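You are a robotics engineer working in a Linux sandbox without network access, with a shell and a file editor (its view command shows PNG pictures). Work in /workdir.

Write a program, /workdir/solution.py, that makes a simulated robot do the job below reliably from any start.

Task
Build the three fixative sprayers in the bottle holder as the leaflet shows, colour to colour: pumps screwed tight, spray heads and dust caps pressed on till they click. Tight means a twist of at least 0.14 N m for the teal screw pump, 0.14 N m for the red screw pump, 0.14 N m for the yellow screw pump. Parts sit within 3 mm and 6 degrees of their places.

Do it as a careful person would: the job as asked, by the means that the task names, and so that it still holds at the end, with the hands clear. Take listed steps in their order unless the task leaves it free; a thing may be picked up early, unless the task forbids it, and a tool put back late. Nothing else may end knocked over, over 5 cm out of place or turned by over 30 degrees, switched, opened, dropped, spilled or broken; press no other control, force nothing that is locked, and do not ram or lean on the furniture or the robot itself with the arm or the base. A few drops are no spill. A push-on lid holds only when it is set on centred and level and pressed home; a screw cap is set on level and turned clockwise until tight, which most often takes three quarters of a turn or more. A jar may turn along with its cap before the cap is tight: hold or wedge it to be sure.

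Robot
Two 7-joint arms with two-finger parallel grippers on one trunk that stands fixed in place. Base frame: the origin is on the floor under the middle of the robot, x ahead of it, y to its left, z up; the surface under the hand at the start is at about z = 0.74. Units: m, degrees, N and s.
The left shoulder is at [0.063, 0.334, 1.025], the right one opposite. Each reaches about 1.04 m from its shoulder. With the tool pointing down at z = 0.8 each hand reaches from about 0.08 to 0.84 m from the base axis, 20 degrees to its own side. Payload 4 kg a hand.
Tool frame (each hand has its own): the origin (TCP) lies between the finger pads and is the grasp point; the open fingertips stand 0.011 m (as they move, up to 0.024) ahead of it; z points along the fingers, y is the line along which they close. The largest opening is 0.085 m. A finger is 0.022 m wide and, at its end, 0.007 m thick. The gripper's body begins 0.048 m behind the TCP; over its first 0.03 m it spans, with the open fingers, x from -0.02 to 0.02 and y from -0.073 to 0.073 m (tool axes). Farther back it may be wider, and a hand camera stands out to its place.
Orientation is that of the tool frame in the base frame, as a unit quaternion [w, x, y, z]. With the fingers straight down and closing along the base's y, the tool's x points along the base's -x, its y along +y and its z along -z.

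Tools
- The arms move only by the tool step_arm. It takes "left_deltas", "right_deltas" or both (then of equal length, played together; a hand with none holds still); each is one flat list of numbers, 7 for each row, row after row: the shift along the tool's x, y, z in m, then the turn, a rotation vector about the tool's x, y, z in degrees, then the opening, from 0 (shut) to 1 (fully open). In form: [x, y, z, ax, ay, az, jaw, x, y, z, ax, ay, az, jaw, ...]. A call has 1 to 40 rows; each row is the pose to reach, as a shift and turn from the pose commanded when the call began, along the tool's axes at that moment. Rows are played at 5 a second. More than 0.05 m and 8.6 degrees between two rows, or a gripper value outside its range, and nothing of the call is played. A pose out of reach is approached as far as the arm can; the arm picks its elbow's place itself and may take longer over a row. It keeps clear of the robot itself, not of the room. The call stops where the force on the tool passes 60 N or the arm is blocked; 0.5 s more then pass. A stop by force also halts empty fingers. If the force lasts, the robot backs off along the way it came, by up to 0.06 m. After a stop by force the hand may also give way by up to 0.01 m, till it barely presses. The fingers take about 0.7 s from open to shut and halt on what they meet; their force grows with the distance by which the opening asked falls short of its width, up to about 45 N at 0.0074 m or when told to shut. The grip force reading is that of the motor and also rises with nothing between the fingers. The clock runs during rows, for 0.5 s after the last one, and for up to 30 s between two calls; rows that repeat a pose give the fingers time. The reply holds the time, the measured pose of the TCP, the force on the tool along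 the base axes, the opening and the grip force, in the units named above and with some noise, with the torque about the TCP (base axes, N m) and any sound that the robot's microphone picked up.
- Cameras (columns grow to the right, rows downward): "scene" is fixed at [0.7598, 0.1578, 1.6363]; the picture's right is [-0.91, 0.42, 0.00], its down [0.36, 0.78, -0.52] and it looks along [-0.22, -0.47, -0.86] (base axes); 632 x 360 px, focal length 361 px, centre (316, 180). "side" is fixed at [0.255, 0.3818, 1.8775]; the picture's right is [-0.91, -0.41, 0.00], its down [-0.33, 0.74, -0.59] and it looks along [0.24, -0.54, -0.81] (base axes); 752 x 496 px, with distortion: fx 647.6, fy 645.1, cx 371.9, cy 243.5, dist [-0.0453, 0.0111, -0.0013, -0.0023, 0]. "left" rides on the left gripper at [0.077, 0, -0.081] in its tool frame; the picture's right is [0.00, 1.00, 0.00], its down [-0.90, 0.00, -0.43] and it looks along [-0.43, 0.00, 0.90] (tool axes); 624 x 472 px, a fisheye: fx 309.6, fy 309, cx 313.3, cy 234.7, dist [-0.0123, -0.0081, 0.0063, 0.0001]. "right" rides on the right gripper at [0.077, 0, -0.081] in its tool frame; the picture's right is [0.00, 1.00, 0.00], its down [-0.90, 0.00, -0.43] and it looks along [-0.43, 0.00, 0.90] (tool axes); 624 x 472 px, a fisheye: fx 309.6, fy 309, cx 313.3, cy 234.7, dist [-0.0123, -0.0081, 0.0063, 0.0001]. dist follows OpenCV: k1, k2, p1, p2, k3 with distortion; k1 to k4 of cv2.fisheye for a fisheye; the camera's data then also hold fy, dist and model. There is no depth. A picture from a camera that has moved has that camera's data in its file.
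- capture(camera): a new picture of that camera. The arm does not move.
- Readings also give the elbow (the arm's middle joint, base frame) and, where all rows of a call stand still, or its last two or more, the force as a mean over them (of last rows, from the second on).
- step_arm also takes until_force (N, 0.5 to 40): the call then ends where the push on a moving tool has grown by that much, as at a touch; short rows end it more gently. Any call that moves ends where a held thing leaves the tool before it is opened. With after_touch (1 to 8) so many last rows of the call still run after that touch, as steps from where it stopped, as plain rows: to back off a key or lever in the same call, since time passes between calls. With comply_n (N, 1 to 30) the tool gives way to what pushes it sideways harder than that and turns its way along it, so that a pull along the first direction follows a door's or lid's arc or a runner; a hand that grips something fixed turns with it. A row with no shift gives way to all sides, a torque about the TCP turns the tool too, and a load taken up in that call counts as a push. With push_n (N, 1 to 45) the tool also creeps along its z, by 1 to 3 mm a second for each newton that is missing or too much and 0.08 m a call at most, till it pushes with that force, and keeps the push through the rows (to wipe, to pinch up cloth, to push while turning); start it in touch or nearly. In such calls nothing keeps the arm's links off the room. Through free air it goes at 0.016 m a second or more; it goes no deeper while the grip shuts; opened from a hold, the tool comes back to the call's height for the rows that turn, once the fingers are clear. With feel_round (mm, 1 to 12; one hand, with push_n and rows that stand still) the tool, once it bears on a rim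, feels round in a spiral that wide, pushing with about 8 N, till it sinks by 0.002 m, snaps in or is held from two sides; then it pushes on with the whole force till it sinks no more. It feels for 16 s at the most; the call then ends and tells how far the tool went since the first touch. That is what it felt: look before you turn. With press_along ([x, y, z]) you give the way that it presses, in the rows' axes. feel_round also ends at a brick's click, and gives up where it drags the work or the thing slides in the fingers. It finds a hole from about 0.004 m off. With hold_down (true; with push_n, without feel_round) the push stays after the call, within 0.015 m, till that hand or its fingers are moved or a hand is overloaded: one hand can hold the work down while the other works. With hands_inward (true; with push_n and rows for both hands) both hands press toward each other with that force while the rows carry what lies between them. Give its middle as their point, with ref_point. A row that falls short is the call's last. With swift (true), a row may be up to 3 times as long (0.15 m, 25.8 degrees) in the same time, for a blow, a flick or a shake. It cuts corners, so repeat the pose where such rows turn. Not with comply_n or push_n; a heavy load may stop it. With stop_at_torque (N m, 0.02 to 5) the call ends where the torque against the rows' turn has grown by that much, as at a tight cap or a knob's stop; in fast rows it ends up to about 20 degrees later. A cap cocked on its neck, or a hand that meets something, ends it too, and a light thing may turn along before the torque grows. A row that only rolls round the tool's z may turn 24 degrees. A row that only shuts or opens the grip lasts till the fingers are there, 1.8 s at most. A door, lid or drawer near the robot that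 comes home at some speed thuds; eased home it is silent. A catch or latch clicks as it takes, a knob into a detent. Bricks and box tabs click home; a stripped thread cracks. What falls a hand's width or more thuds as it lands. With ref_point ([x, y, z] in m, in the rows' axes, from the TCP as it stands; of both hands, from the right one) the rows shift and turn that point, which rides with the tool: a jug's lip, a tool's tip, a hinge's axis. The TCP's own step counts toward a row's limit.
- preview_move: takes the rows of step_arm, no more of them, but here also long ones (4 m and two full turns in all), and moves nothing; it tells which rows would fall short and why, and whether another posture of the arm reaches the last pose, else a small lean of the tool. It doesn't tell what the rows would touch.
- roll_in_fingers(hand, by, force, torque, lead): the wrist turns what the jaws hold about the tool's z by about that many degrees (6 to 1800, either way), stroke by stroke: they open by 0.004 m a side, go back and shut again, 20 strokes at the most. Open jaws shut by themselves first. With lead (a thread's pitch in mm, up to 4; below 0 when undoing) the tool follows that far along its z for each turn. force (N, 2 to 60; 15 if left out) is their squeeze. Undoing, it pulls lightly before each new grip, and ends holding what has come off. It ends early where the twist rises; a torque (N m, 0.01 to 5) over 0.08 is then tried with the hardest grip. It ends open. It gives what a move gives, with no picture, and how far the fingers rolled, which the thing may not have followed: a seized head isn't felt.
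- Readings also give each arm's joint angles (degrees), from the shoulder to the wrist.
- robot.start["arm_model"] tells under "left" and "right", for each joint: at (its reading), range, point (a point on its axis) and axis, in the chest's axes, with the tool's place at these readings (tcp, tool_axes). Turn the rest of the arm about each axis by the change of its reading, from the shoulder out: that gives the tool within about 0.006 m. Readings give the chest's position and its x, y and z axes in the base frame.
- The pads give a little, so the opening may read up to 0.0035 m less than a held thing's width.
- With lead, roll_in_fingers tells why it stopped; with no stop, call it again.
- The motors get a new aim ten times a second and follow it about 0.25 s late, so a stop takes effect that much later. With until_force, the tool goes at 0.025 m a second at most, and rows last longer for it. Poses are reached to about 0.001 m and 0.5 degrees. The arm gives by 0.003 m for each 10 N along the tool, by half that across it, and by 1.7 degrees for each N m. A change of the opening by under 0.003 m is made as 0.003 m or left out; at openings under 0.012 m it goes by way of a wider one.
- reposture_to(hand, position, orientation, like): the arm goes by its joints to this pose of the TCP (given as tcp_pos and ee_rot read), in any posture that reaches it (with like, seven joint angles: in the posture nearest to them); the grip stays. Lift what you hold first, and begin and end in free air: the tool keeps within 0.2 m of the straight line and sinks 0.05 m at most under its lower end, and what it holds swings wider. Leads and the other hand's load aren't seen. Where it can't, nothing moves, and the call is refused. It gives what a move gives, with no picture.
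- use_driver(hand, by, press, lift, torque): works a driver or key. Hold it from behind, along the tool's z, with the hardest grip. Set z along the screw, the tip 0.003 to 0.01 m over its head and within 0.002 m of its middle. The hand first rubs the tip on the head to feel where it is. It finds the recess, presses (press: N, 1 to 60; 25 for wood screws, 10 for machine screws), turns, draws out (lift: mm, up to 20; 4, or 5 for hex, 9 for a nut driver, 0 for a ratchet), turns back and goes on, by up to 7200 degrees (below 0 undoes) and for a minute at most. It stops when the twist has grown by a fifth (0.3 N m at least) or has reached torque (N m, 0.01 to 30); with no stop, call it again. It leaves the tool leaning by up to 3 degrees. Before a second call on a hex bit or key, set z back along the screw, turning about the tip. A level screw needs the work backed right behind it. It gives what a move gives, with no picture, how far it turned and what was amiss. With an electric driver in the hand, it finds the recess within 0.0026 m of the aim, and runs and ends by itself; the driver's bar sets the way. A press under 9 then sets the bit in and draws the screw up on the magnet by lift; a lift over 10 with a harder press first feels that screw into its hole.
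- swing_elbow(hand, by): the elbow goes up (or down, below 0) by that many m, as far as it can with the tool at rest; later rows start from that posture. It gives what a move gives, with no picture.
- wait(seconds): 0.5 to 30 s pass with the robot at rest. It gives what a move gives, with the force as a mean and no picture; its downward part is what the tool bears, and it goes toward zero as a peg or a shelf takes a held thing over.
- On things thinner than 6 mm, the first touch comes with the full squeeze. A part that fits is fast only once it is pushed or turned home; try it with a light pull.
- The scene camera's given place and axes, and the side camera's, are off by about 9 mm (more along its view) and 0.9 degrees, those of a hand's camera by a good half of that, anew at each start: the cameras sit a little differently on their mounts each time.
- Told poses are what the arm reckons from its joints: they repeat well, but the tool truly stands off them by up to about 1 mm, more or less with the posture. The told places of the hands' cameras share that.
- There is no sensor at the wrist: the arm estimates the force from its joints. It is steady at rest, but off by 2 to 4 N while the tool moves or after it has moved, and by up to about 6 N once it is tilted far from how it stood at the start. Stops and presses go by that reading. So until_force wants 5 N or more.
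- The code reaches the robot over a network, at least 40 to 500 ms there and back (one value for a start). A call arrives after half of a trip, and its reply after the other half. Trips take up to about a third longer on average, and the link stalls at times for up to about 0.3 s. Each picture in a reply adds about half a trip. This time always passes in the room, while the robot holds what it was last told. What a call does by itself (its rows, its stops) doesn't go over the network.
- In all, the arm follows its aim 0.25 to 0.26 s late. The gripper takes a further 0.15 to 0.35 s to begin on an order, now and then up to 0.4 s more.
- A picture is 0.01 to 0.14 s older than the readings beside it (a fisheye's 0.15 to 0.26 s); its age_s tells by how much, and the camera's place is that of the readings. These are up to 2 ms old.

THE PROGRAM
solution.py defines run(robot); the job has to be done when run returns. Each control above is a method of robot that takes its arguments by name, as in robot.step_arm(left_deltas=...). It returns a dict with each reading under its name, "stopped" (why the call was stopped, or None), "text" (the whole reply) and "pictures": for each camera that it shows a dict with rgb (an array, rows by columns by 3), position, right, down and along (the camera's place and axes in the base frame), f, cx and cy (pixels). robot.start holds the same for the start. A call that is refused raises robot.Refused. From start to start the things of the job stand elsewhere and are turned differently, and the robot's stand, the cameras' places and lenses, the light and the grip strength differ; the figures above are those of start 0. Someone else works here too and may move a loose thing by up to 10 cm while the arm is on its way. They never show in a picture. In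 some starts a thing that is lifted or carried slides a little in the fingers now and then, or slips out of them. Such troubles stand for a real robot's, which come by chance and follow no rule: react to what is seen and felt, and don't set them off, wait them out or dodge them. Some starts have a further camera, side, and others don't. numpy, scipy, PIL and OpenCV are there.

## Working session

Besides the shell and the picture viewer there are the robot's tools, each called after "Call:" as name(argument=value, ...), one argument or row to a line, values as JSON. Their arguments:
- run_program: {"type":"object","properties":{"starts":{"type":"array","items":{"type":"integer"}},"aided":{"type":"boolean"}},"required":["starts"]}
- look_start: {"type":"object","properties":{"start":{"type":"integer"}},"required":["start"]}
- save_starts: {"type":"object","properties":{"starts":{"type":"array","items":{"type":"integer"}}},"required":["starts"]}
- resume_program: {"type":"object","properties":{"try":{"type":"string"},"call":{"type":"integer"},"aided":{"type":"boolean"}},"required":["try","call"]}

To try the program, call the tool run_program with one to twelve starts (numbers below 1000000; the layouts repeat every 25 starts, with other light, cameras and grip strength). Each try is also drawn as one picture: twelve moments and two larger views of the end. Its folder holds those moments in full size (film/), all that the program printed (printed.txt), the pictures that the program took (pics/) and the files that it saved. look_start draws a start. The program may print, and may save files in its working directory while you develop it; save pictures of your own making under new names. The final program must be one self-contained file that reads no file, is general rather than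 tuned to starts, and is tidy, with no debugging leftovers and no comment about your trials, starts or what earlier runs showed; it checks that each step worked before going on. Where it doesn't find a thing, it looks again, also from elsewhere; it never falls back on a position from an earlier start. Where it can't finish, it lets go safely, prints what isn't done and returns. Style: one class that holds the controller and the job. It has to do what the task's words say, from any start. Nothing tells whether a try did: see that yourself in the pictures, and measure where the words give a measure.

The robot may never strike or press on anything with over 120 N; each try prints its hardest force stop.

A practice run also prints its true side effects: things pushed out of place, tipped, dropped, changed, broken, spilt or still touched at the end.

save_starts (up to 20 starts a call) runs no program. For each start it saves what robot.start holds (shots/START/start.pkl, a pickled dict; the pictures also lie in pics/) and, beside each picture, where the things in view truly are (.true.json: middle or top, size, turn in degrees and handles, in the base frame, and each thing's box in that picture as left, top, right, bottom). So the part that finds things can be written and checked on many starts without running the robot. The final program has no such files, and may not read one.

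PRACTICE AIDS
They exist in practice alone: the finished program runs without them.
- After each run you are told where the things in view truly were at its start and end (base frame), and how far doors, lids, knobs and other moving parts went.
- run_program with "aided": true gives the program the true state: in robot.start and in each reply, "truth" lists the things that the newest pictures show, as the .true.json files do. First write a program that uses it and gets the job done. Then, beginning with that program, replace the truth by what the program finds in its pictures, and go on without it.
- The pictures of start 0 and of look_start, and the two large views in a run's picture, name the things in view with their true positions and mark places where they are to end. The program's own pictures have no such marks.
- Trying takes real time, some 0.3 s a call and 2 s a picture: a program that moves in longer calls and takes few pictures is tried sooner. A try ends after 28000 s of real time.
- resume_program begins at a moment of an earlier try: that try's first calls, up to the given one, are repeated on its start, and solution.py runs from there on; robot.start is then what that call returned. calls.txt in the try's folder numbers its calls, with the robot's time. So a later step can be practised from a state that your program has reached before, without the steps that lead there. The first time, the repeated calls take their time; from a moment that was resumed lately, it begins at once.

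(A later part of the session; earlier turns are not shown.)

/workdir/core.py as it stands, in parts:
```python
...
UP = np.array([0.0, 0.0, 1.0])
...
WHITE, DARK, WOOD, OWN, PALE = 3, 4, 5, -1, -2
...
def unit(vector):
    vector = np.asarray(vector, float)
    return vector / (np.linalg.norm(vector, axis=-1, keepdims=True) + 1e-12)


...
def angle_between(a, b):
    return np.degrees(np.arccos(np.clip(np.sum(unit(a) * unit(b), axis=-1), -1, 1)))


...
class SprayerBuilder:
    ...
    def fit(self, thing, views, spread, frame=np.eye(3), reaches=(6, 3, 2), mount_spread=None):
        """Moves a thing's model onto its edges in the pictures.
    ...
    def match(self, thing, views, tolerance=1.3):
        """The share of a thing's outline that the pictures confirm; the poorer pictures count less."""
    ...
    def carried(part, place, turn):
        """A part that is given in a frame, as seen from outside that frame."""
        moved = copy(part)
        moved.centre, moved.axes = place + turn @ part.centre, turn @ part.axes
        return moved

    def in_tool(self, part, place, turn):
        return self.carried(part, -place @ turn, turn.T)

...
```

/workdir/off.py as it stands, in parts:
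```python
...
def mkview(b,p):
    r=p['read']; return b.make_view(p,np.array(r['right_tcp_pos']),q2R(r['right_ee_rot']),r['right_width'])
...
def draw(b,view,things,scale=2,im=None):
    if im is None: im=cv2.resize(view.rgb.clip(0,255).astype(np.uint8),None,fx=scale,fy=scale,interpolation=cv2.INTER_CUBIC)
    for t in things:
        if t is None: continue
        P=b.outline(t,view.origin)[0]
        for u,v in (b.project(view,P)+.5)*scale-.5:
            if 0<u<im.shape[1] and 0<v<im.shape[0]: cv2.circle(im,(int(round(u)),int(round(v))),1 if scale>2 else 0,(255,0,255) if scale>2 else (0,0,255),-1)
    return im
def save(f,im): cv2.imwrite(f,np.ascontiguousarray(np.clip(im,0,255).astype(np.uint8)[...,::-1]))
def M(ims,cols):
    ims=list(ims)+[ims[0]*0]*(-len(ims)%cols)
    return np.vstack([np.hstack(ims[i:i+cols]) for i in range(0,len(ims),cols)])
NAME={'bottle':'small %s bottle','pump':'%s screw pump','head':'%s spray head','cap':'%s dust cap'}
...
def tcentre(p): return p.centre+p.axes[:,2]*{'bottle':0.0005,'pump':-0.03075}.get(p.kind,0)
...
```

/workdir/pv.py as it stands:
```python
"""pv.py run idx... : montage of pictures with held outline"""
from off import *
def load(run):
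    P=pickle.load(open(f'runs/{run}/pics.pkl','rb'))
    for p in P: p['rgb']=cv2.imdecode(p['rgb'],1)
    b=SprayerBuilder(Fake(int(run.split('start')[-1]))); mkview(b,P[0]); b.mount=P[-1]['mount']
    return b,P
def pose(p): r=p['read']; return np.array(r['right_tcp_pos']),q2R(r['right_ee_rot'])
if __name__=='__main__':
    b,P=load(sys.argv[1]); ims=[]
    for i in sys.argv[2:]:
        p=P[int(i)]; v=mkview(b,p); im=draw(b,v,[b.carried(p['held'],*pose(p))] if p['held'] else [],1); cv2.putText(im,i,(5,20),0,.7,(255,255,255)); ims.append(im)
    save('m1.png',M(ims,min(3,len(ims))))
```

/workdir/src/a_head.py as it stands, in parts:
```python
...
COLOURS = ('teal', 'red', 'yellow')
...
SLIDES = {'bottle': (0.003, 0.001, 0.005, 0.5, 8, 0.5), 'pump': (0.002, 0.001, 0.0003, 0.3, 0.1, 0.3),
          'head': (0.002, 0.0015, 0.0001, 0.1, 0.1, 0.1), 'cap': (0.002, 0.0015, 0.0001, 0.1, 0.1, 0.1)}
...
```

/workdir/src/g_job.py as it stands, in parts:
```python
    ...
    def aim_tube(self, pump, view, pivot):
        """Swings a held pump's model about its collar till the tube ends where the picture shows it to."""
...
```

```bash
cd /workdir && cat > seg.sh <<'EOF'
#!/bin/bash
# seg.sh run from to [width]
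awk -v a=$2 -v b=$3 '{ if (match($0,/^ *#[0-9]+/)) { s=substr($0,RSTART,RLENGTH); gsub(/[ #]/,"",s); n=s+0 } if (n>=a && n<=b) print }' runs/$1/dev.txt | sed -E "s/^ +//; s/np\.float64//g; s/ q \[[^]]*\]//; s/\{'until_force': ([0-9]+)\}/uf\1/; s/\{'push_n': ([0-9]+), 'stop_at_torque': [0-9.]+\}/pn\1/; s/ \(right hand\): the force on the tool changed.*/ force/; s/, / /g; s/  +/ /g" | cut -c1-${4:-170}
EOF
chmod +x seg.sh; ./seg.sh 021_start0 346 396
```

```text
#346 step 4 803.4 [0.6483 -0.3739 0.9337] F [-1.8 -0.8 0.0] Tz -0.04 w 0.0352 
<screw True 
<fit_part True 
>fit_part ('head' 0)
>plan head0 [0.598 0.0713 0.7464] ax [ 0. -0. 1.] m 0.98 | err [-0. 1.3 -1.6] tilt 0/0
<plan pose [0.598 0.0713 0.767 ] z [-0. 0. -1.] x [0.26 0.97 0. ] w 0.014 open 0.032 gap 0.017 True 
>take
#347 step 24 809.1 [0.6138 -0.0673 0.94] F [-1.4 -0.1 -0.4] Tz 0.14 w 0.032 
#348 step 15 812.9 [0.5991 0.0701 0.8262] F [-1.8 -0.2 -0.8] Tz -0.04 w 0.032 
#349 PIC 36
>confirm head0 [0.598 0.0713 0.7464] ax [ 0. -0. 1.] m 0.98 | err [-0. 1.3 -1.6] tilt 0/0 .
<confirm head0 [0.598 0.0709 0.7464] ax [ 0. -0. 1.] m 0.58 | err [-0. 0.9 -1.6] tilt 0/0 
#350 step 12 uf8 816.6 [0.5976 0.0715 0.7747] F [-0.8 -0.1 0.3] Tz -0.02 w 0.032 
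#351 step 3 uf8 818.0 [0.5983 0.0707 0.7664] F [-0.6 -0.6 -0.3] Tz 0.14 w 0.032 
#352 step 4 820.2 [0.5983 0.0708 0.7667] F [-0.6 -0.5 -0.1] Tz 0.14 w 0.0148 
#353 step 4 821.8 [0.598 0.0706 0.7728] F [-1.0 -1.4 -0.8] Tz 0.03 w 0.0148 
#354 step 8 824.2 [0.598 0.0706 0.853] F [-0.5 -1.1 -1.4] Tz -0.01 w 0.0148 
<take True 
>insert
#355 step 12 827.4 [0.6484 -0.2032 0.9396] F [-1.8 -0.2 1.3] Tz 0.0 w 0.0148 
#356 PIC 37
EXPECT [-0. 0. 0.0203] [ 0.001 -0. -1. ] head0 [ 0.6484 -0.2033 0.9193] ax [0. 0. 1.] m 0.58 | err [ 1.4 -0.3 -1.7] tilt 0/0
>measure_hold .
<measure_hold True [-0.0016 -0.0012 0.0203] [ 0.001 0. -1. ] head0 [ 0.6465 -0.2025 0.9193] ax [0. 0. 1.] m 0.58 | err [-0.5 0.5 -1.7] tilt 0/0
>see_sprayer . pump 0
<see_sprayer pump0 [ 0.6486 -0.2037 0.8025] ax [-0. 0. 1.] m 0.67 | err [ -0.4 1.3 -51.3] tilt 0/0 socket off [-0.7 0.6 0. ] b[ 649 -205 804]t0 p[ 649 -205 823]t0
#357 step 2 829.1 [0.6502 -0.205 0.9268] F [-1.3 0.3 -1.1] Tz 0.13 w 0.0148 
>press_on [ 0.6504 -0.2045 0.9053] . head
#358 step 4 uf6 830.7 [0.6503 -0.2048 0.9152] F [-0.1 -0.9 -0.2] Tz 0.11 w 0.0148 
#359 step 3 uf6 832.1 [0.6502 -0.2042 0.9086] F [-1.1 -0.6 -1.0] Tz 0.21 w 0.0148 
>bear_down 28
#360 step 2 833.3 [0.6504 -0.204 0.9066] F [-2.4 -0.3 -1.1] Tz 0.2 w 0.0148 
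#361 step 2 834.5 [0.6505 -0.2038 0.9061] F [-1.4 -0.1 0.9] Tz 0.19 w 0.0148 
#362 step 2 835.7 [0.6494 -0.2044 0.9055] F [-0.1 0.4 3.0] Tz 0.17 w 0.0148 
#363 step 2 836.9 [0.6507 -0.204 0.9049] F [-3.0 -1.1 6.8] Tz 0.11 w 0.0148 
#364 step 2 838.0 [0.6504 -0.2041 0.9047] F [-1.5 -0.5 8.3] Tz 0.14 w 0.0148 
#365 step 2 839.2 [0.6502 -0.2052 0.9046] F [-0.9 0.6 10.5] Tz 0.14 w 0.0148 
#366 step 2 840.4 [0.6501 -0.2047 0.9043] F [-0.2 2.0 14.1] Tz 0.11 w 0.0148 
#367 step 2 841.6 [0.65 -0.2046 0.9036] F [-0.1 1.0 14.3] Tz 0.05 w 0.0148 
#368 step 2 842.8 [0.6502 -0.2047 0.9034] F [-0.5 1.7 16.3] Tz 0.08 w 0.0148 
#369 step 2 844.0 [0.6499 -0.2049 0.9031] F [0.4 0.1 18.8] Tz 0.07 w 0.0148 
#370 step 2 845.2 [0.6503 -0.2048 0.9024] F [-2.5 -1.2 21.8] Tz 0.05 w 0.0148 
#371 step 2 846.4 [0.65 -0.2047 0.9004] F [-0.4 -1.6 21.0] Tz 0.05 w 0.0148 
#372 step 2 847.6 [0.6499 -0.2046 0.8978] F [-0.2 -1.4 20.9] Tz 0.08 w 0.0148 
#373 step 2 848.8 [0.65 -0.2047 0.8977] F [-1.4 -2.7 23.0] Tz 0.04 w 0.0148 
#374 step 2 850.0 [0.6498 -0.2046 0.8974] F [-1.2 -3.0 25.1] Tz 0.06 w 0.0148 
#375 step 2 851.2 [0.65 -0.2046 0.8967] F [-0.5 -2.6 25.9] Tz 0.01 w 0.0148 
<bear_down None 
#376 step 4 852.8 [0.6504 -0.2047 0.8966] F [-1.4 -0.3 0.3] Tz 0.0 w 0.0148 
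<press_on True 
#377 step 4 855.0 [0.6504 -0.2047 0.8966] F [-1.6 -0.6 -0.5] Tz 0.0 w 0.0331 
#378 step 6 857.0 [0.6516 -0.2034 0.9564] F [-1.3 -0.7 0.5] Tz 0.01 w 0.0331 
#379 PIC 38
>see_sprayer . head 0 0.0
<see_sprayer head0 [ 0.6482 -0.2044 0.8025] ax [-0. 0. 1.] m 0.53 | err [ -0.8 0.6 -80.5] tilt 0/0 socket off [-1. -0.1 0. ] b[ 649 -205 804]t0 p[ 649 -205 823]t0 h[ 649 
<insert True 
>press_from_above head 0
#380 step 6 860.0 [0.6481 -0.2051 0.952] F [-1.8 -1.8 -0.5] Tz 0.18 w 0.0 
#381 step 8 uf6 862.4 [0.6484 -0.2044 0.9216] F [0.1 -0.6 -0.4] Tz 0.02 w 0.0 
>bear_down 48
#382 step 2 863.6 [0.6485 -0.2042 0.9197] F [1.1 0.8 -0.3] Tz 0.02 w 0.0 
#383 step 2 864.8 [0.6485 -0.2039 0.9175] F [-1.4 1.0 -1.0] Tz -0.01 w 0.0 
#384 step 2 866.0 [0.6477 -0.2052 0.9157] F [-1.4 -0.1 -1.3] Tz -0.08 w 0.0 
#385 step 2 867.2 [0.6487 -0.2048 0.9155] F [-2.6 -1.0 3.5] Tz -0.03 w 0.0 
#386 step 2 868.4 [0.6488 -0.2047 0.9155] F [-2.9 -1.1 6.3] Tz -0.02 w 0.0 
#387 step 2 869.6 [0.6484 -0.2045 0.9154] F [-2.7 -0.8 8.8] Tz -0.01 w 0.0 
#388 step 2 870.8 [0.6484 -0.2043 0.9153] F [-3.1 -1.1 11.1] Tz -0.03 w 0.0 
#389 step 2 872.0 [0.6487 -0.2041 0.9151] F [-2.4 -1.9 13.7] Tz -0.01 w 0.0 
#390 step 2 873.2 [0.6486 -0.2046 0.915] F [-3.1 -2.2 15.7] Tz 0.01 w 0.0 
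#391 step 2 874.4 [0.6485 -0.2041 0.9149] F [-2.0 -2.2 18.0] Tz -0.03 w 0.0 
#392 step 2 875.6 [0.6483 -0.2042 0.9147] F [-2.7 -2.0 21.1] Tz -0.08 w 0.0 
#393 step 2 876.8 [0.6481 -0.2046 0.913] F [-2.1 -1.9 18.6] Tz 0.02 w 0.0 
#394 step 2 878.0 [0.6482 -0.2046 0.9115] F [-3.3 -3.4 21.9] Tz 0.07 w 0.0 ['heard: snap']
<bear_down None 
#395 step 4 879.6 [0.6482 -0.2048 0.912] F [-1.1 0.0 0.2] Tz 0.05 w 0.0 
#396 step 3 881.0 [0.6476 -0.2029 0.9513] F [0.3 -0.8 -0.8] Tz -0.16 w 0.0 
<press_from_above True 
<fit_part True 
>fit_part ('head' 1)
>plan head1 [ 0.3687 -0.1502 0.7469] ax [0. 0. 1.] m 0.99 | err [-0.3 0.8 -1.1] tilt 0/0
<plan pose [ 0.3701 -0.1494 0.7683] z [-0.12 -0.07 -0.99] x [ 0.86 0.5 -0.14] w 0.014 open 0.032 gap 0.024 True 
>take
```

```bash
cd /workdir && ./seg.sh 021_start13 178 232; ./seg.sh 021_start13 336 356
```

```text
#178 step 6 357.9 [0.5341 -0.0801 0.8306] F [1.9 0.6 -0.3] Tz -0.11 w 0.022 
<put_down None 
<fit_part False 
>fit_part ('pump' 1)
>plan pump1 [ 0.555 -0.135 0.7537] ax [ 0.37 -0.93 0. ] m 0.00 | err [-1.3 0.6 0.7] tilt 90/88
<plan pose [ 0.5578 -0.142 0.7698] z [-0.15 0.39 -0.91] x [-0.33 0.84 0.42] w 0.029 open 0.047 gap 0.020 True 
>take
#179 step 25 364.2 [0.5625 -0.1532 0.826] F [-0.2 -1.2 -2.4] Tz 0.02 w 0.0468 
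#180 step 6 365.9 [0.5666 -0.1657 0.8239] F [-0.6 0.2 0.7] Tz 0.07 w 0.0468 
#181 PIC 29
>confirm pump1 [ 0.555 -0.135 0.7537] ax [ 0.37 -0.93 0. ] m 0.00 | err [-1.3 0.6 0.7] tilt 90/88 .
<confirm pump1 [ 0.5567 -0.1353 0.7537] ax [ 0.36 -0.93 0.03] m 0.93 | err [ 0.5 0.3 -0.2] tilt 88/88 
#182 step 12 uf8 369.0 [0.5599 -0.1443 0.7756] F [0.0 -1.2 -0.5] Tz 0.03 w 0.0468 
#183 step 3 uf8 370.1 [0.5592 -0.1419 0.7702] F [-0.2 -1.7 -1.0] Tz -0.07 w 0.0468 
#184 step 4 372.1 [0.5592 -0.1419 0.7702] F [-0.2 -1.7 -0.9] Tz -0.07 w 0.0288 
#185 step 4 373.5 [0.56 -0.1418 0.7761] F [-0.1 -0.3 -1.2] Tz -0.06 w 0.0288 
#186 step 8 375.6 [0.559 -0.1418 0.8567] F [0.7 -0.1 -1.8] Tz -0.04 w 0.0288 
<take True 
>insert
#187 step 29 377.6 [0.5686 -0.1652 0.9429] F [-0.4 -1.7 -1.0] Tz -0.11 w 0.0196 stopped in row 7 (right hand): the held thing left the tool; the commanded ['heard: thud']
<insert False 
<fit_part False 
>fit_part ('pump' 1)
>search ('pump' 1)
#188 step 25 384.6 [0.5684 -0.2257 0.9439] F [3.1 -0.3 -0.3] Tz 0.06 w 0.0853 
#189 step 5 386.2 [0.5691 -0.2334 0.9436] F [0.8 -0.1 0.6] Tz -0.07 w 0.0853 
#190 PIC 30
#191 step 17 390.2 [0.5523 -0.1656 0.955] F [1.6 0.4 -0.1] Tz -0.07 w 0.0853 
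#192 PIC 31
#193 step 17 394.3 [0.5683 -0.0964 0.9438] F [3.7 -1.5 -0.5] Tz -0.17 w 0.0853 
#194 PIC 32
#195 step 24 399.9 [0.6588 -0.2552 0.9087] F [0.1 -1.2 -0.2] Tz -0.06 w 0.0853 
#196 PIC 33
#197 step 18 404.1 [0.5871 -0.1108 0.9107] F [1.3 -2.2 -0.8] Tz -0.25 w 0.0853 
#198 PIC 34
>find_parts [5] [1]
<find_parts None ['pump1 [ 0.5944 -0.2621 0.7548] ax [ 0.15 0.96 -0.23] m 0.82 | err [ 0.8 1.3 -1.1] tilt 103/103']
<search True 
>plan pump1 [ 0.5944 -0.2621 0.7548] ax [ 0.15 0.96 -0.23] m 0.82 | err [ 0.8 1.3 -1.1] tilt 103/103
<plan pose [ 0.5827 -0.3466 0.7919] z [-0.02 0.38 -0.93] x [0.19 0.91 0.37] w 0.004 open 0.022 gap 0.003 False 
>take
#199 step 12 410.5 [0.5444 -0.133 1.032] F [2.1 -2.3 0.1] Tz -0.34 w 0.0224 ['right hand out of reach approached as far as the arm can: row 8 (row 8: joint 6 at its end (
#200 repo 0 414.7 [0.5837 -0.3688 1.0994] F [0.6 2.2 -1.9] Tz 0.02 w 0.0224 
#201 step 11 417.5 [0.5828 -0.369 0.8473] F [1.4 0.7 0.2] Tz 0.11 w 0.0224 
#202 PIC 35
>confirm pump1 [ 0.5944 -0.2621 0.7548] ax [ 0.15 0.96 -0.23] m 0.82 | err [ 0.8 1.3 -1.1] tilt 103/103 .
<confirm pump1 [ 0.5943 -0.2622 0.7548] ax [ 0.15 0.96 -0.22] m 0.85 | err [ 0.7 1.1 -1.5] tilt 103/103 
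#203 step 12 uf8 420.6 [0.5821 -0.3495 0.7972] F [1.5 -0.6 2.1] Tz 0.09 w 0.0224 
#204 step 3 uf8 421.7 [0.5831 -0.3471 0.7927] F [0.3 -0.9 3.5] Tz 0.11 w 0.0224 
#205 step 4 423.7 [0.5825 -0.3468 0.7937] F [-1.1 -1.7 6.2] Tz 0.01 w 0.0036 
#206 step 4 425.0 [0.5823 -0.3478 0.7969] F [0.2 -1.4 0.5] Tz -0.06 w 0.0036 
#207 step 8 427.2 [0.5825 -0.3473 0.8769] F [1.1 -1.1 -1.4] Tz -0.05 w 0.0036 
<take True 
>put_down
#208 step 37 435.2 [0.5082 -0.1497 0.8225] F [0.8 -1.2 0.0] Tz -0.24 w 0.0036 
#209 step 12 uf6 438.2 [0.5078 -0.1493 0.7703] F [0.6 0.6 0.9] Tz -0.23 w 0.0036 
#210 step 4 440.1 [0.5076 -0.1496 0.7702] F [1.6 -1.1 -1.7] Tz -0.28 w 0.022 
#211 step 7 442.1 [0.5014 -0.1158 0.8195] F [2.4 0.9 -0.7] Tz -0.37 w 0.022 
<put_down None 
<fit_part False 
>fit_part ('pump' 1)
>plan pump1 [ 0.525 -0.24 0.7537] ax [ 0.19 -0.98 0. ] m 0.00 | err [ 3.2 -1.8 0.7] tilt 90/88
<plan pose [ 0.5269 -0.25 0.7684] z [-0.11 0.56 -0.82] x [-0.16 0.8 0.57] w 0.029 open 0.047 gap 0.025 True 
>take
#212 step 28 449.0 [0.5288 -0.2618 0.8171] F [1.0 -0.7 0.0] Tz 0.05 w 0.0468 
#213 step 6 450.8 [0.5337 -0.2835 0.8175] F [-0.3 0.9 -0.2] Tz -0.01 w 0.0468 
#214 PIC 36
>confirm pump1 [ 0.525 -0.24 0.7537] ax [ 0.19 -0.98 0. ] m 0.00 | err [ 3.2 -1.8 0.7] tilt 90/88 .
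<confirm pump1 [ 0.522 -0.2383 0.7536] ax [ 0.18 -0.98 0.03] m 0.91 | err [ 0.4 -0.1 -0.3] tilt 88/88 
#215 step 12 uf8 453.9 [0.5249 -0.2524 0.7742] F [0.8 1.6 0.0] Tz 0.06 w 0.0468 
#216 step 3 uf8 455.0 [0.5235 -0.2474 0.7687] F [0.3 0.6 -1.0] Tz -0.01 w 0.0468 
#217 step 4 457.0 [0.5236 -0.2474 0.7688] F [0.3 0.7 -1.2] Tz -0.01 w 0.0288 
#218 step 4 458.3 [0.5233 -0.2471 0.7749] F [1.2 0.2 -0.5] Tz 0.09 w 0.0288 
#219 step 8 460.5 [0.5236 -0.2478 0.8549] F [1.2 0.3 -1.7] Tz 0.13 w 0.0288 
<take True 
>insert
#220 step 28 466.7 [0.6218 -0.332 0.9699] F [-0.2 4.2 0.6] Tz -0.11 w 0.0288 
#221 step 8 468.9 [0.6459 -0.354 0.9784] F [0.2 2.3 0.5] Tz -0.12 w 0.0288 
#222 PIC 37
EXPECT [-0.0005 0. 0.0178] [-0.822 -0. -0.569] pump1 [ 0.6498 -0.3397 0.9686] ax [-0. 0. 1.] m 0.91 | err [-0.2 -0.8 -1.1] tilt 0/5
>measure_hold .
<measure_hold True [-0.0008 -0. 0.0177] [-0.822 0.003 -0.569] pump1 [ 0.6498 -0.3396 0.9689] ax [-0. 0. 1.] m 0.91 | err [-0.1 -0.7 -0.9] tilt 0/5
>see_sprayer . bottle 1
<see_sprayer bottle1 [ 0.6503 -0.3394 0.8027] ax [-0. 0. 1.] m 0.90 | err [ 0.3 0.6 -0.8] tilt 0/0 socket off [ 0.1 -0.3 0.1] b[ 650 -340 804]t0
#223 step 2 470.0 [0.6469 -0.3532 0.9654] F [1.0 1.1 -0.1] Tz 0.05 w 0.0288 
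>lower_in [ 0.6464 -0.3539 0.8686] .
#224 step 22 uf6 471.4 [0.6467 -0.3535 0.9556] F [0.6 3.0 1.3] Tz -0.05 w 0.0288 stopped in row 4 force
<lower_in False 
#225 step 4 472.8 [0.6466 -0.3538 0.9802] F [1.3 2.0 0.8] Tz 0.04 w 0.0288 
<insert False 
>put_down
#226 step 24 478.2 [0.5635 -0.1684 0.944] F [0.8 1.6 0.1] Tz 0.02 w 0.0288 
#227 step 8 480.3 [0.5506 -0.1439 0.8184] F [1.2 1.2 0.9] Tz 0.04 w 0.0288 
#228 step 12 uf6 483.3 [0.552 -0.1437 0.7674] F [-0.5 1.3 5.4] Tz -0.02 w 0.0288 
#229 step 4 485.5 [0.5519 -0.1438 0.7675] F [0.3 1.8 0.9] Tz -0.06 w 0.0476 
#230 step 7 487.4 [0.5378 -0.1752 0.8147] F [0.1 1.4 0.2] Tz -0.04 w 0.0476 
<put_down None 
<fit_part False 
>fit_part ('pump' 1)
>plan pump1 [ 0.555 -0.135 0.7537] ax [-0.4 -0.92 0. ] m 0.00 | err [0.3 1.2 0.7] tilt 90/88
<plan pose [ 0.5509 -0.1444 0.7684] z [ 0.23 0.53 -0.82] x [0.33 0.75 0.57] w 0.029 open 0.047 gap 0.025 True 
>take
#231 step 4 488.9 [0.5377 -0.1753 0.8181] F [0.0 1.9 1.2] Tz -0.02 w 0.0476 
#232 PIC 38
>confirm pump1 [ 0.555 -0.135 0.7537] ax [-0.4 -0.92 0. ] m 0.00 | err [0.3 1.2 0.7] tilt 90/88 .
<confirm pump1 [ 0.5554 -0.1358 0.7536] ax [-0.4 -0.92 0.03] m 0.93 | err [ 0.6 0.4 -0.2] tilt 88/88 
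#336 step 4 712.0 [0.5644 -0.4802 0.7785] F [0.2 -1.4 -1.1] Tz -0.07 w 0.0288 
#337 step 8 714.2 [0.5641 -0.4798 0.8586] F [0.5 -1.3 -1.4] Tz 0.0 w 0.0288 
<take True 
>insert
#338 step 25 719.9 [0.6411 -0.4397 0.9747] F [0.4 2.7 0.4] Tz -0.17 w 0.0288 
#339 PIC 44
EXPECT [-0.0001 0. 0.0193] [ 0.94 -0. -0.342] pump2 [ 0.6502 -0.4241 0.968 ] ax [-0. 0. 1.] m 0.89 | err [ 0.2 -0.1 1.2] tilt 0/0
>measure_hold .
<measure_hold True [-0.0007 -0.0001 0.0193] [ 0.788 -0.003 -0.616] pump2 [ 0.65 -0.4241 0.9674] ax [-0.16 -0.27 0.95] m 0.89 | err [4.9 8. 2.2] tilt 18/0
>see_sprayer . bottle 2
<see_sprayer bottle2 [ 0.6498 -0.4246 0.8027] ax [0. 0. 1.] m 0.84 | err [ 0.8 0.4 -0.8] tilt 0/0 socket off [-0.1 -0.5 0. ] b[ 649 -425 804]t0
#340 step 5 721.6 [0.6423 -0.438 0.9689] F [1.1 3.7 1.4] Tz -0.05 w 0.0288 
>lower_in [ 0.6426 -0.4375 0.8716] .
#341 step 23 uf6 726.1 [0.6434 -0.4377 0.886] F [1.0 3.7 2.8] Tz -0.1 w 0.0288 stopped in row 20 force
#342 step 2 727.1 [0.6412 -0.4394 0.8898] F [0.2 3.0 1.5] Tz -0.19 w 0.0288 
#343 step 7 uf6 728.4 [0.6422 -0.4392 0.8853] F [0.3 2.6 2.1] Tz -0.21 w 0.0288 stopped in row 4 force
#344 step 2 729.4 [0.6426 -0.4365 0.8891] F [-0.8 1.5 0.4] Tz -0.11 w 0.0288 
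#345 step 7 uf6 730.6 [0.6432 -0.4373 0.8863] F [0.4 1.0 1.6] Tz -0.08 w 0.0288 stopped in row 3 force
#346 step 2 731.5 [0.6439 -0.4369 0.89] F [-0.1 2.1 1.7] Tz -0.06 w 0.0288 
#347 step 7 uf6 732.7 [0.6437 -0.4378 0.886] F [-0.6 0.8 3.3] Tz -0.12 w 0.0288 stopped in row 3 force
#348 step 2 733.7 [0.6417 -0.4354 0.8899] F [-0.1 2.6 1.6] Tz -0.24 w 0.0288 
#349 step 7 uf6 735.0 [0.6414 -0.4362 0.8859] F [-0.2 3.1 2.3] Tz -0.22 w 0.0288 stopped in row 4 force
#350 step 2 735.9 [0.6406 -0.4396 0.8895] F [-1.0 3.4 1.6] Tz -0.27 w 0.0288 
#351 step 7 uf6 737.1 [0.6416 -0.4407 0.8863] F [0.8 2.0 2.1] Tz -0.1 w 0.0288 stopped in row 3 force
#352 step 2 738.1 [0.6431 -0.4347 0.8907] F [-0.1 -0.2 2.5] Tz -0.1 w 0.0288 
#353 step 7 uf6 739.3 [0.6433 -0.4351 0.8863] F [-0.9 1.0 2.8] Tz -0.08 w 0.0288 stopped in row 3 force
<lower_in False 
#354 step 11 742.1 [0.643 -0.4366 0.9833] F [-1.0 3.0 0.8] Tz -0.29 w 0.0288 
<insert False 
>put_down
#355 step 24 745.7 [0.5559 -0.4155 0.951] F [3.5 -1.9 -1.2] Tz -0.2 w 0.0209 stopped in row 15 (right hand): the held thing left the tool; the commanded ['heard: thud']
<put_down False 
<fit_part False 
>fit_part ('pump' 2)
>search ('pump' 2)
#356 step 25 751.8 [0.556 -0.4815 0.9436] F [3.4 0.3 -0.3] Tz -0.01 w 0.0853 
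```

```bash
cd /workdir && grep -h -B1 -A2 "EXPECT.*pump" runs/021_*/dev.txt | grep -E "PIC|<measure" | sed -E 's/.*PIC/PIC/; s/.*measure_hold (\w+) (\[[^]]*\]) (\[[^]]*\]).*err/\1 \3/' | paste - - ; cat > tpump.py <<'EOF'
from pv import *
ims=[]
for run in sorted(glob.glob('runs/021_*')):
    run=run[5:]; b,P=load(run)
    for i,p in enumerate(P):
        if p['held'] is None or p['held'].kind!='pump': continue
        v=mkview(b,p); im=draw(b,v,[b.carried(p['held'],*pose(p))],2)
        th=[t for t in p['truth'] if t['name']==NAME['pump']%COLOURS[p['held'].colour]][0]
        im=im[100:944,520:730].copy(); cv2.putText(im,f"{run[9:]}/{i} t{th['tilt']}",(5,20),0,.7,(255,0,255),2); ims.append(im)
save('m1.png',cv2.resize(M(ims,8),None,fx=.9,fy=.9,interpolation=cv2.INTER_AREA))
EOF
python3 tpump.py
```

```text
PIC 26	True [-0.947  0.017 -0.32 ] [-0.1  1.6  0.1] tilt 1/1
PIC 29	True [-0.83  -0.012 -0.558] [-1.2 -0.6 -0.3] tilt 1/1
PIC 34	True [-0.942 -0.005 -0.337] [-1.5  0.3 -1.2] tilt 0/0
PIC 26	True [-0.944  0.003 -0.329] [ 0.6  1.1 -0.5] tilt 0/1
PIC 29	True [-0.949  0.003 -0.315] [-0.2  1.2 -0.8] tilt 2/0
PIC 34	True [-0.94  -0.001 -0.34 ] [-1.  -0.4 -1.9] tilt 0/1
PIC 26	True [-0.951  0.008 -0.308] [0.5 0.8 0.2] tilt 2/1
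PIC 37	True [-0.822  0.003 -0.569] [-0.1 -0.7 -0.9] tilt 0/5
PIC 39	True [-0.817 -0.003 -0.576] [-0.2  0.5 -0.5] tilt 0/4
PIC 44	True [ 0.788 -0.003 -0.616] [4.9 8.  2.2] tilt 18/0
PIC 51	True [-0.908 -0.    -0.42 ] [-0.   0.7 -0.4] tilt 0/1
PIC 26	True [-0.939  0.009 -0.345] [-0.5  0.3 -2.1] tilt 1/1
PIC 29	True [-0.909  0.    -0.416] [-0.   0.1 -0.5] tilt 0/4
PIC 35	True [-0.941  0.005 -0.34 ] [-0.1 -0.9 -1.4] tilt 0/1
```

View /workdir/m1.png

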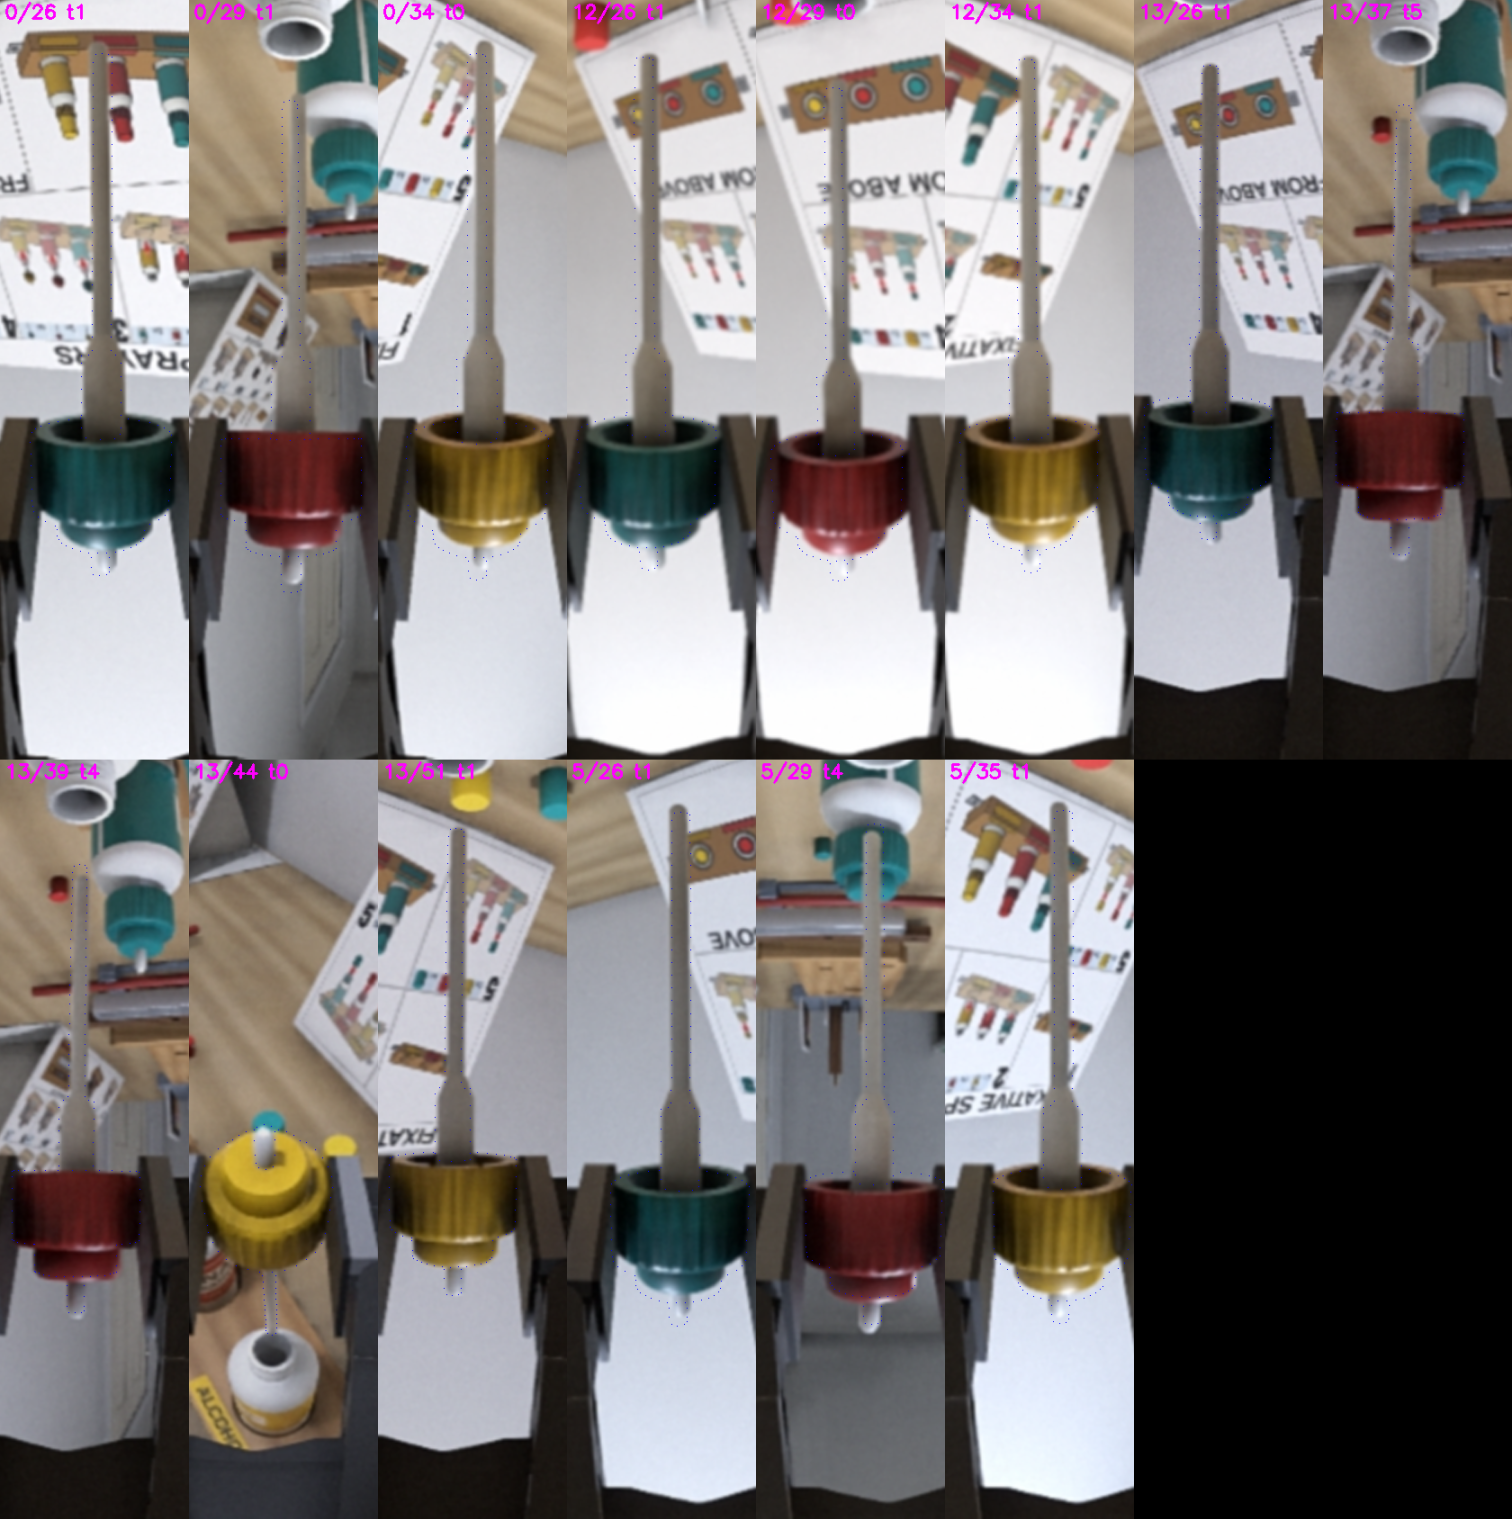

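```bash
cd /workdir && cat > thold.py <<'EOF'
from pv import *
import core
def pale(p):
    q=copy(p); q.profile=[(a,b_,r,PALE if s==WHITE else s) for a,b_,r,s in p.profile]; return q
def raw(b,s,v,piv):
    q=copy(s); a=q.axes[:,2].copy()
    old=np.clip
    class NP:
        def __getattr__(s_,n): return getattr(np,n)
        def clip(s_,x,lo,hi): return 0 if (np.ndim(x)==0 and lo==-2) else np.clip(x,lo,hi)
    core.np=NP(); b.aim_tube(q,v,piv); core.np=np
    return round(float(np.degrees(np.arcsin(np.cross(a,q.axes[:,2])@piv))),2)
for run in sorted(glob.glob('runs/02[01]_*')):
    run=run[5:]; b,P=load(run)
    for i,p in enumerate(P):
        if p['held'] is None or p['held'].kind!='pump': continue
        v=mkview(b,p); v.free=v.lit; place,turn=pose(p)
        s=pale(b.carried(p['held'],place,turn)); th=[t for t in p['truth'] if t['name']==NAME['pump']%COLOURS[s.colour]][0]
        e0=(tcentre(s)-th['centre'])*1000+[0,0,1.2]
        r0=raw(b,s,v,turn[:,1])
        b.fit(s,[v],SLIDES['pump'],turn,reaches=(14,8,4,2)); r1=raw(b,s,v,turn[:,1])
        h=b.in_tool(s,place,turn); ah=unit(np.cross(turn[:,1],UP))
        print(run,i,'gt %d'%angle_between(p['held'].axes[:,2],-UP),'m %.2f'%s.match,'raw',r0,r1,'d',((h.centre-p['held'].centre)*1000).round(1),'true off (ahead,up) %.1f %.1f'%(-e0@ah,-e0[2]),'tilt',th['tilt'],'mount',(b.mount[:3]*1000).round(1))
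EOF
python3 thold.py
```

```text
020_start0 24 gt 70 m 0.75 raw 7.5 3.5 d [ 2.2  1.2 -0. ] true off (ahead,up) -1.4 -3.5 tilt 1 mount [-1.7 -0.7  9.6]
020_start0 26 gt 70 m 0.78 raw 7.0 4.0 d [1.7 1.3 0.1] true off (ahead,up) -1.5 -3.2 tilt 1 mount [-1.7 -0.7  9.6]
020_start0 30 gt 55 m 0.66 raw -3.75 6.5 d [1.7 1.5 0.3] true off (ahead,up) -0.2 -2.6 tilt 1 mount [-1.7 -0.7  9.6]
020_start2 23 gt 70 m 0.82 raw 2.0 3.5 d [1.1 1.2 0. ] true off (ahead,up) 0.2 -2.2 tilt 1 mount [ 1.1 -2.  -6.8]
020_start5 24 gt 70 m 0.71 raw 0.75 -2.0 d [2.2 0.3 0.2] true off (ahead,up) 1.1 -2.0 tilt 3 mount [-4.7 -0.2  6.3]
020_start5 28 gt 65 m 0.74 raw 0.75 2.75 d [-1.2 -0.7  0.1] true off (ahead,up) 0.5 0.4 tilt 3 mount [-4.7 -0.2  6.3]
020_start5 30 gt 64 m 0.69 raw 4.5 2.0 d [ 1.6 -0.5  0.2] true off (ahead,up) 0.9 -1.0 tilt 0 mount [-4.7 -0.2  6.3]
020_start8 24 gt 69 m 0.81 raw 4.75 5.75 d [-0.  -0.2  0.1] true off (ahead,up) -0.3 -1.3 tilt 1 mount [ 1.  -6.5 -5.8]
021_start0 26 gt 69 m 0.75 raw 6.5 3.5 d [ 1.9  0.8 -0.1] true off (ahead,up) -0.7 -3.0 tilt 1 mount [-1.8 -0.7  9.4]
021_start0 29 gt 55 m 0.68 raw -3.0 3.0 d [2.  0.8 0.2] true off (ahead,up) -0.6 -2.7 tilt 1 mount [-1.8 -0.7  9.4]
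021_start0 34 gt 70 m 0.65 raw -10.0 1.75 d [3.  1.3 0.4] true off (ahead,up) 0.2 -3.0 tilt 0 mount [-1.8 -0.7  9.4]
021_start12 26 gt 70 m 0.77 raw 2.0 2.5 d [0.3 1.5 0.1] true off (ahead,up) 0.1 -1.0 tilt 1 mount [ 1.1 -1.4  5.7]
021_start12 29 gt 69 m 0.68 raw 5.75 3.75 d [2.2 1.5 0.1] true off (ahead,up) -0.7 -2.4 tilt 0 mount [ 1.1 -1.4  5.7]
021_start12 34 gt 70 m 0.64 raw 2.75 0.0 d [2.1 0.7 0.2] true off (ahead,up) 0.4 -1.3 tilt 1 mount [ 1.1 -1.4  5.7]
021_start13 26 gt 70 m 0.79 raw 2.25 4.0 d [-0.8  0.8 -0.1] true off (ahead,up) -0.7 -0.6 tilt 1 mount [ 3.7  1.6 -3.3]
021_start13 37 gt 55 m 0.65 raw -2.25 -2.0 d [-0.3 -0.  -0.1] true off (ahead,up) 0.8 -0.1 tilt 5 mount [ 3.7  1.6 -3.3]
021_start13 39 gt 54 m 0.72 raw -1.75 -0.25 d [-0.9  0.3 -0.1] true off (ahead,up) 0.1 0.1 tilt 4 mount [ 3.7  1.6 -3.3]
021_start13 44 gt 69 m 0.59 raw 20.0 20.0 d [-0.6 -0.1  0.1] true off (ahead,up) -0.0 -2.4 tilt 0 mount [ 3.7  1.6 -3.3]
021_start13 51 gt 64 m 0.73 raw 2.25 2.25 d [0.1 0.7 0.1] true off (ahead,up) -0.5 -0.9 tilt 1 mount [ 3.7  1.6 -3.3]
021_start5 26 gt 69 m 0.65 raw 4.5 0.75 d [2.5 0.2 0.3] true off (ahead,up) 0.0 -1.6 tilt 1 mount [-4.5 -0.   6.2]
021_start5 29 gt 65 m 0.74 raw 0.0 2.25 d [-1.7 -0.7  0.1] true off (ahead,up) 0.6 0.8 tilt 4 mount [-4.5 -0.   6.2]
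021_start5 35 gt 70 m 0.66 raw 4.25 1.5 d [ 2.2 -0.6  0.2] true off (ahead,up) 0.2 -2.0 tilt 1 mount [-4.5 -0.   6.2]
```

```bash
cd /workdir && ./seg.sh 021_start12 382 412 | grep -v "^#3[6-7]"; ./seg.sh 021_start13 586 596; ./seg.sh 021_start13 626 629;  grep -h "<confirm" runs/021*/dev.txt | awk '{k=substr($2,1,3); for(i=1;i<=NF;i++) if($i=="m") a[k]=a[k]" "$(i+1)} END{for(k in a) print k,a[k]}'
```

```text
#382 step 3 774.7 [0.5992 -0.2031 0.9519] F [1.3 -0.6 -1.0] Tz 0.02 w 0.0 
<press_from_above True 
<fit_part True 
>fit_part ('head' 1)
>plan head1 [ 0.6844 -0.2362 0.747 ] ax [-0. -0. 1.] m 0.98 | err [ 0.4 0.8 -1. ] tilt 0/0
<plan pose [ 0.6844 -0.2362 0.7672] z [ 0. 0. -1.] x [0.99 0.13 0. ] w 0.014 open 0.032 gap 0.017 True 
>take
#383 step 9 778.1 [0.6847 -0.2363 0.8265] F [1.1 -1.1 0.1] Tz 0.06 w 0.0328 
#384 PIC 39
>confirm head1 [ 0.6844 -0.2362 0.747 ] ax [-0. -0. 1.] m 0.98 | err [ 0.4 0.8 -1. ] tilt 0/0 .
<confirm head1 [ 0.6843 -0.237 0.747 ] ax [-0. -0. 1.] m 0.88 | err [ 0.3 0. -1. ] tilt 0/0 
#385 step 12 uf8 781.4 [0.6841 -0.2369 0.7746] F [1.1 -1.0 0.1] Tz 0.03 w 0.0328 
#386 step 3 uf8 782.6 [0.6846 -0.2367 0.7671] F [1.7 -0.8 -0.4] Tz 0.04 w 0.0328 
#387 step 4 784.4 [0.6846 -0.2367 0.7672] F [1.7 -0.7 -0.5] Tz 0.04 w 0.0061 
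#388 step 4 786.4 [0.6846 -0.2367 0.7671] F [1.7 -0.7 -0.4] Tz 0.04 w 0.0328 
#389 step 5 788.0 [0.6839 -0.2363 0.8278] F [0.8 -1.6 -0.4] Tz -0.1 w 0.0328 
<take False 
<fit_part False 
>fit_part ('head' 1)
>search ('head' 1)
#390 step 18 793.1 [0.6839 -0.3053 0.9437] F [0.6 -1.8 -1.3] Tz -0.02 w 0.0853 
#391 PIC 40
#392 step 17 797.5 [0.6684 -0.2371 0.9549] F [0.6 -0.9 -1.8] Tz 0.06 w 0.0853 
#393 PIC 41
#394 step 17 801.7 [0.684 -0.169 0.9436] F [1.5 -2.2 -0.4] Tz -0.16 w 0.0853 
#395 PIC 42
#396 step 24 807.3 [0.6572 -0.314 0.9097] F [1.4 -1.4 -0.2] Tz -0.06 w 0.0853 
#397 PIC 43
>find_parts [4] [1]
<find_parts None ['head1 [ 0.672 -0.2868 0.7473] ax [0. 0. 1.] m 0.94 | err [-0. 1.2 -0.7] tilt 0/0']
<search True 
>plan head1 [ 0.672 -0.2868 0.7473] ax [0. 0. 1.] m 0.94 | err [-0. 1.2 -0.7] tilt 0/0
<plan pose [ 0.6734 -0.2874 0.7685] z [-0.13 0.05 -0.99] x [ 0.91 -0.38 -0.14] w 0.014 open 0.032 gap 0.009 True 
>take
#398 step 8 812.6 [0.6815 -0.2898 0.8281] F [1.6 -2.8 -0.7] Tz 0.04 w 0.0324 
#399 PIC 44
>confirm head1 [ 0.672 -0.2868 0.7473] ax [0. 0. 1.] m 0.94 | err [-0. 1.2 -0.7] tilt 0/0 .
<confirm head1 [ 0.6723 -0.2874 0.7473] ax [ 0. -0. 1.] m 0.90 | err [ 0.3 0.6 -0.7] tilt 0/0 
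#400 step 12 uf8 815.9 [0.6743 -0.2887 0.775] F [1.3 -1.4 0.1] Tz 0.0 w 0.0324 
#401 step 3 uf8 817.1 [0.6737 -0.2881 0.7682] F [0.7 -2.2 -0.3] Tz 0.1 w 0.0324 
#402 step 4 818.9 [0.6738 -0.2881 0.7684] F [0.8 -2.2 0.0] Tz 0.1 w 0.0148 
#403 step 4 820.3 [0.6739 -0.2881 0.7744] F [2.2 -1.9 -0.9] Tz -0.04 w 0.0148 
#404 step 8 822.6 [0.684 -0.2924 0.8542] F [1.0 -1.5 -0.3] Tz -0.17 w 0.0148 
<take True 
>insert
#405 step 9 825.0 [0.6023 -0.2908 0.94] F [0.9 -1.0 -0.2] Tz 0.01 w 0.0148 
#406 PIC 45
EXPECT [0.0012 0. 0.0212] [-0.135 -0. -0.991] head1 [ 0.6005 -0.2908 0.9189] ax [ 0. -0. 1.] m 0.90 | err [-9.5 0.2 7.9] tilt 0/11
>measure_hold .
<measure_hold False [0.0012 0. 0.0212] [-0.135 -0. -0.991] head1 [ 0.6005 -0.2908 0.9189] ax [ 0. -0. 1.] m 0.90 | err [-9.5 0.2 7.9] tilt 0/11
<insert False 
>put_down
#407 step 14 828.7 [0.5574 -0.0285 0.8186] F [1.6 -0.9 -0.9] Tz 0.07 w 0.0148 
#408 step 12 uf6 831.4 [0.5565 -0.0292 0.7788] F [0.8 -1.8 0.4] Tz -0.04 w 0.0148 stopped in row 11 force
#409 step 4 833.3 [0.5565 -0.0291 0.7788] F [0.9 -1.5 -0.1] Tz -0.04 w 0.0328 
#410 step 6 835.1 [0.5636 -0.025 0.8385] F [1.4 -1.5 0.9] Tz -0.23 w 0.0328 
<put_down None 
<fit_part False 
>fit_part ('head' 1)
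>plan head1 [ 0.555 -0.03 0.747] ax [0. 0. 1.] m 0.00 | err [-7. -4. -1.] tilt 0/0
<plan pose [ 0.555 -0.03 0.7672] z [ 0. 0. -1.] x [0.87 0.5 0. ] w 0.014 open 0.032 gap 0.024 True 
>take
#411 step 5 836.9 [0.5548 -0.0298 0.8266] F [1.3 -0.6 0.1] Tz 0.15 w 0.0328 
#412 PIC 46
>confirm head1 [ 0.555 -0.03 0.747] ax [0. 0. 1.] m 0.00 | err [-7. -4. -1.] tilt 0/0 .
<confirm head1 [ 0.562 -0.0252 0.7469] ax [0. 0. 1.] m 0.82 | err [-0. 0.8 -1.1] tilt 0/0 
#586 step 3 1130.6 [0.6505 -0.4231 0.9514] F [1.4 -0.9 1.0] Tz -0.05 w 0.0 
<press_from_above True 
<fit_part True 
>fit_part ('cap' 0)
>plan cap0 [ 0.7465 -0.2462 0.7527] ax [-0. -0. 1.] m 0.99 | err [ 0.5 0.8 -1.3] tilt 0/0
<plan pose [ 0.7452 -0.2455 0.7753] z [ 0.12 -0.07 -0.99] x [ 0.86 -0.5 0.14] w 0.024 open 0.042 gap 0.018 True 
>take
#587 step 11 1134.4 [0.7389 -0.2416 0.8343] F [2.1 0.2 -0.5] Tz -0.09 w 0.0428 
#588 PIC 64
>confirm cap0 [ 0.7465 -0.2462 0.7527] ax [-0. -0. 1.] m 0.99 | err [ 0.5 0.8 -1.3] tilt 0/0 .
<confirm cap0 [ 0.7461 -0.2467 0.7526] ax [-0. -0. 1.] m 0.99 | err [ 0.1 0.3 -1.4] tilt 0/0 
#589 step 12 uf8 1137.5 [0.744 -0.2453 0.7828] F [2.2 2.0 1.4] Tz -0.19 w 0.0428 
#590 step 3 uf8 1138.7 [0.7448 -0.246 0.7751] F [2.7 -1.1 -0.9] Tz -0.1 w 0.0428 
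#591 step 4 1140.6 [0.7448 -0.2458 0.7752] F [2.7 -1.1 -1.0] Tz -0.1 w 0.0168 
#592 step 4 1142.6 [0.7449 -0.2458 0.7753] F [2.7 -1.0 -1.0] Tz -0.1 w 0.0428 
#593 step 4 1143.9 [0.7379 -0.2417 0.8345] F [2.4 0.7 1.0] Tz -0.11 w 0.0428 
<take False 
<fit_part False 
>fit_part ('cap' 0)
>search ('cap' 0)
#594 step 12 1147.5 [0.7363 -0.3145 0.9446] F [1.9 -0.5 -0.4] Tz -0.04 w 0.0848 
#595 PIC 65
#596 step 17 1151.5 [0.7295 -0.2465 0.9552] F [0.2 -0.4 2.1] Tz -0.02 w 0.0848 
#626 PIC 70
>see_sprayer . cap 0 0.0
<see_sprayer cap0 [ 0.6496 -0.2538 0.8026] ax [0. 0. 1.] m 0.60 | err [ 0.6 1.2 -75.4] tilt 0/0 socket off [-0.7 0.4 -0. ] b[ 649 -255 804]t0 p[ 649 -255 823]t0 h[ 649 -2
<insert True 
<fit_part True 
>fit_part ('cap' 1)
>plan cap1 [ 0.5729 -0.3309 0.7527] ax [ 0. -0. 1.] m 0.96 | err [-6.1 -8.9 -1.3] tilt 0/0
<plan pose [ 0.5716 -0.3317 0.7754] z [ 0.12 0.07 -0.99] x [0.86 0.5 0.14] w 0.024 open 0.042 gap 0.010 True 
>take
#627 step 10 1196.2 [0.5645 -0.3361 0.8348] F [0.9 -0.6 0.3] Tz -0.03 w 0.0424 
#628 PIC 71
>confirm cap1 [ 0.5729 -0.3309 0.7527] ax [ 0. -0. 1.] m 0.96 | err [-6.1 -8.9 -1.3] tilt 0/0 .
<confirm cap1 [ 0.58 -0.3203 0.7527] ax [0. 0. 1.] m 0.94 | err [ 1. 1.7 -1.3] tilt 0/0 
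<take False 
<fit_part False 
>fit_part ('cap' 1)
>plan cap1 [ 0.58 -0.3203 0.7527] ax [0. 0. 1.] m 0.94 | err [ 1. 1.7 -1.3] tilt 0/0
<plan pose [ 0.58 -0.3203 0.7754] z [-0. -0. -1.] x [ 0.97 0.26 -0. ] w 0.024 open 0.042 gap 0.008 True 
>take
#629 step 6 1198.5 [0.5798 -0.3205 0.8355] F [1.8 -1.7 -0.2] Tz -0.09 w 0.0424 
cap  1.00 1.00 0.97 0.93 0.95 0.93 0.99 0.99 0.94 0.95 0.97 0.89 0.91 0.88
bot  0.69 0.69 0.74 0.85 0.81 0.84 0.81 0.82 0.75 0.80 0.71 0.79
hea  0.58 0.97 0.59 0.77 0.88 0.90 0.82 0.74 0.90 0.86 0.77 0.67 0.96 0.66
pum  0.91 0.89 0.94 0.95 0.91 0.93 0.77 0.84 0.81 0.90 0.95 0.93 0.85 0.91 0.93 0.89 0.83 0.85 0.91 0.93 0.93 0.93
```

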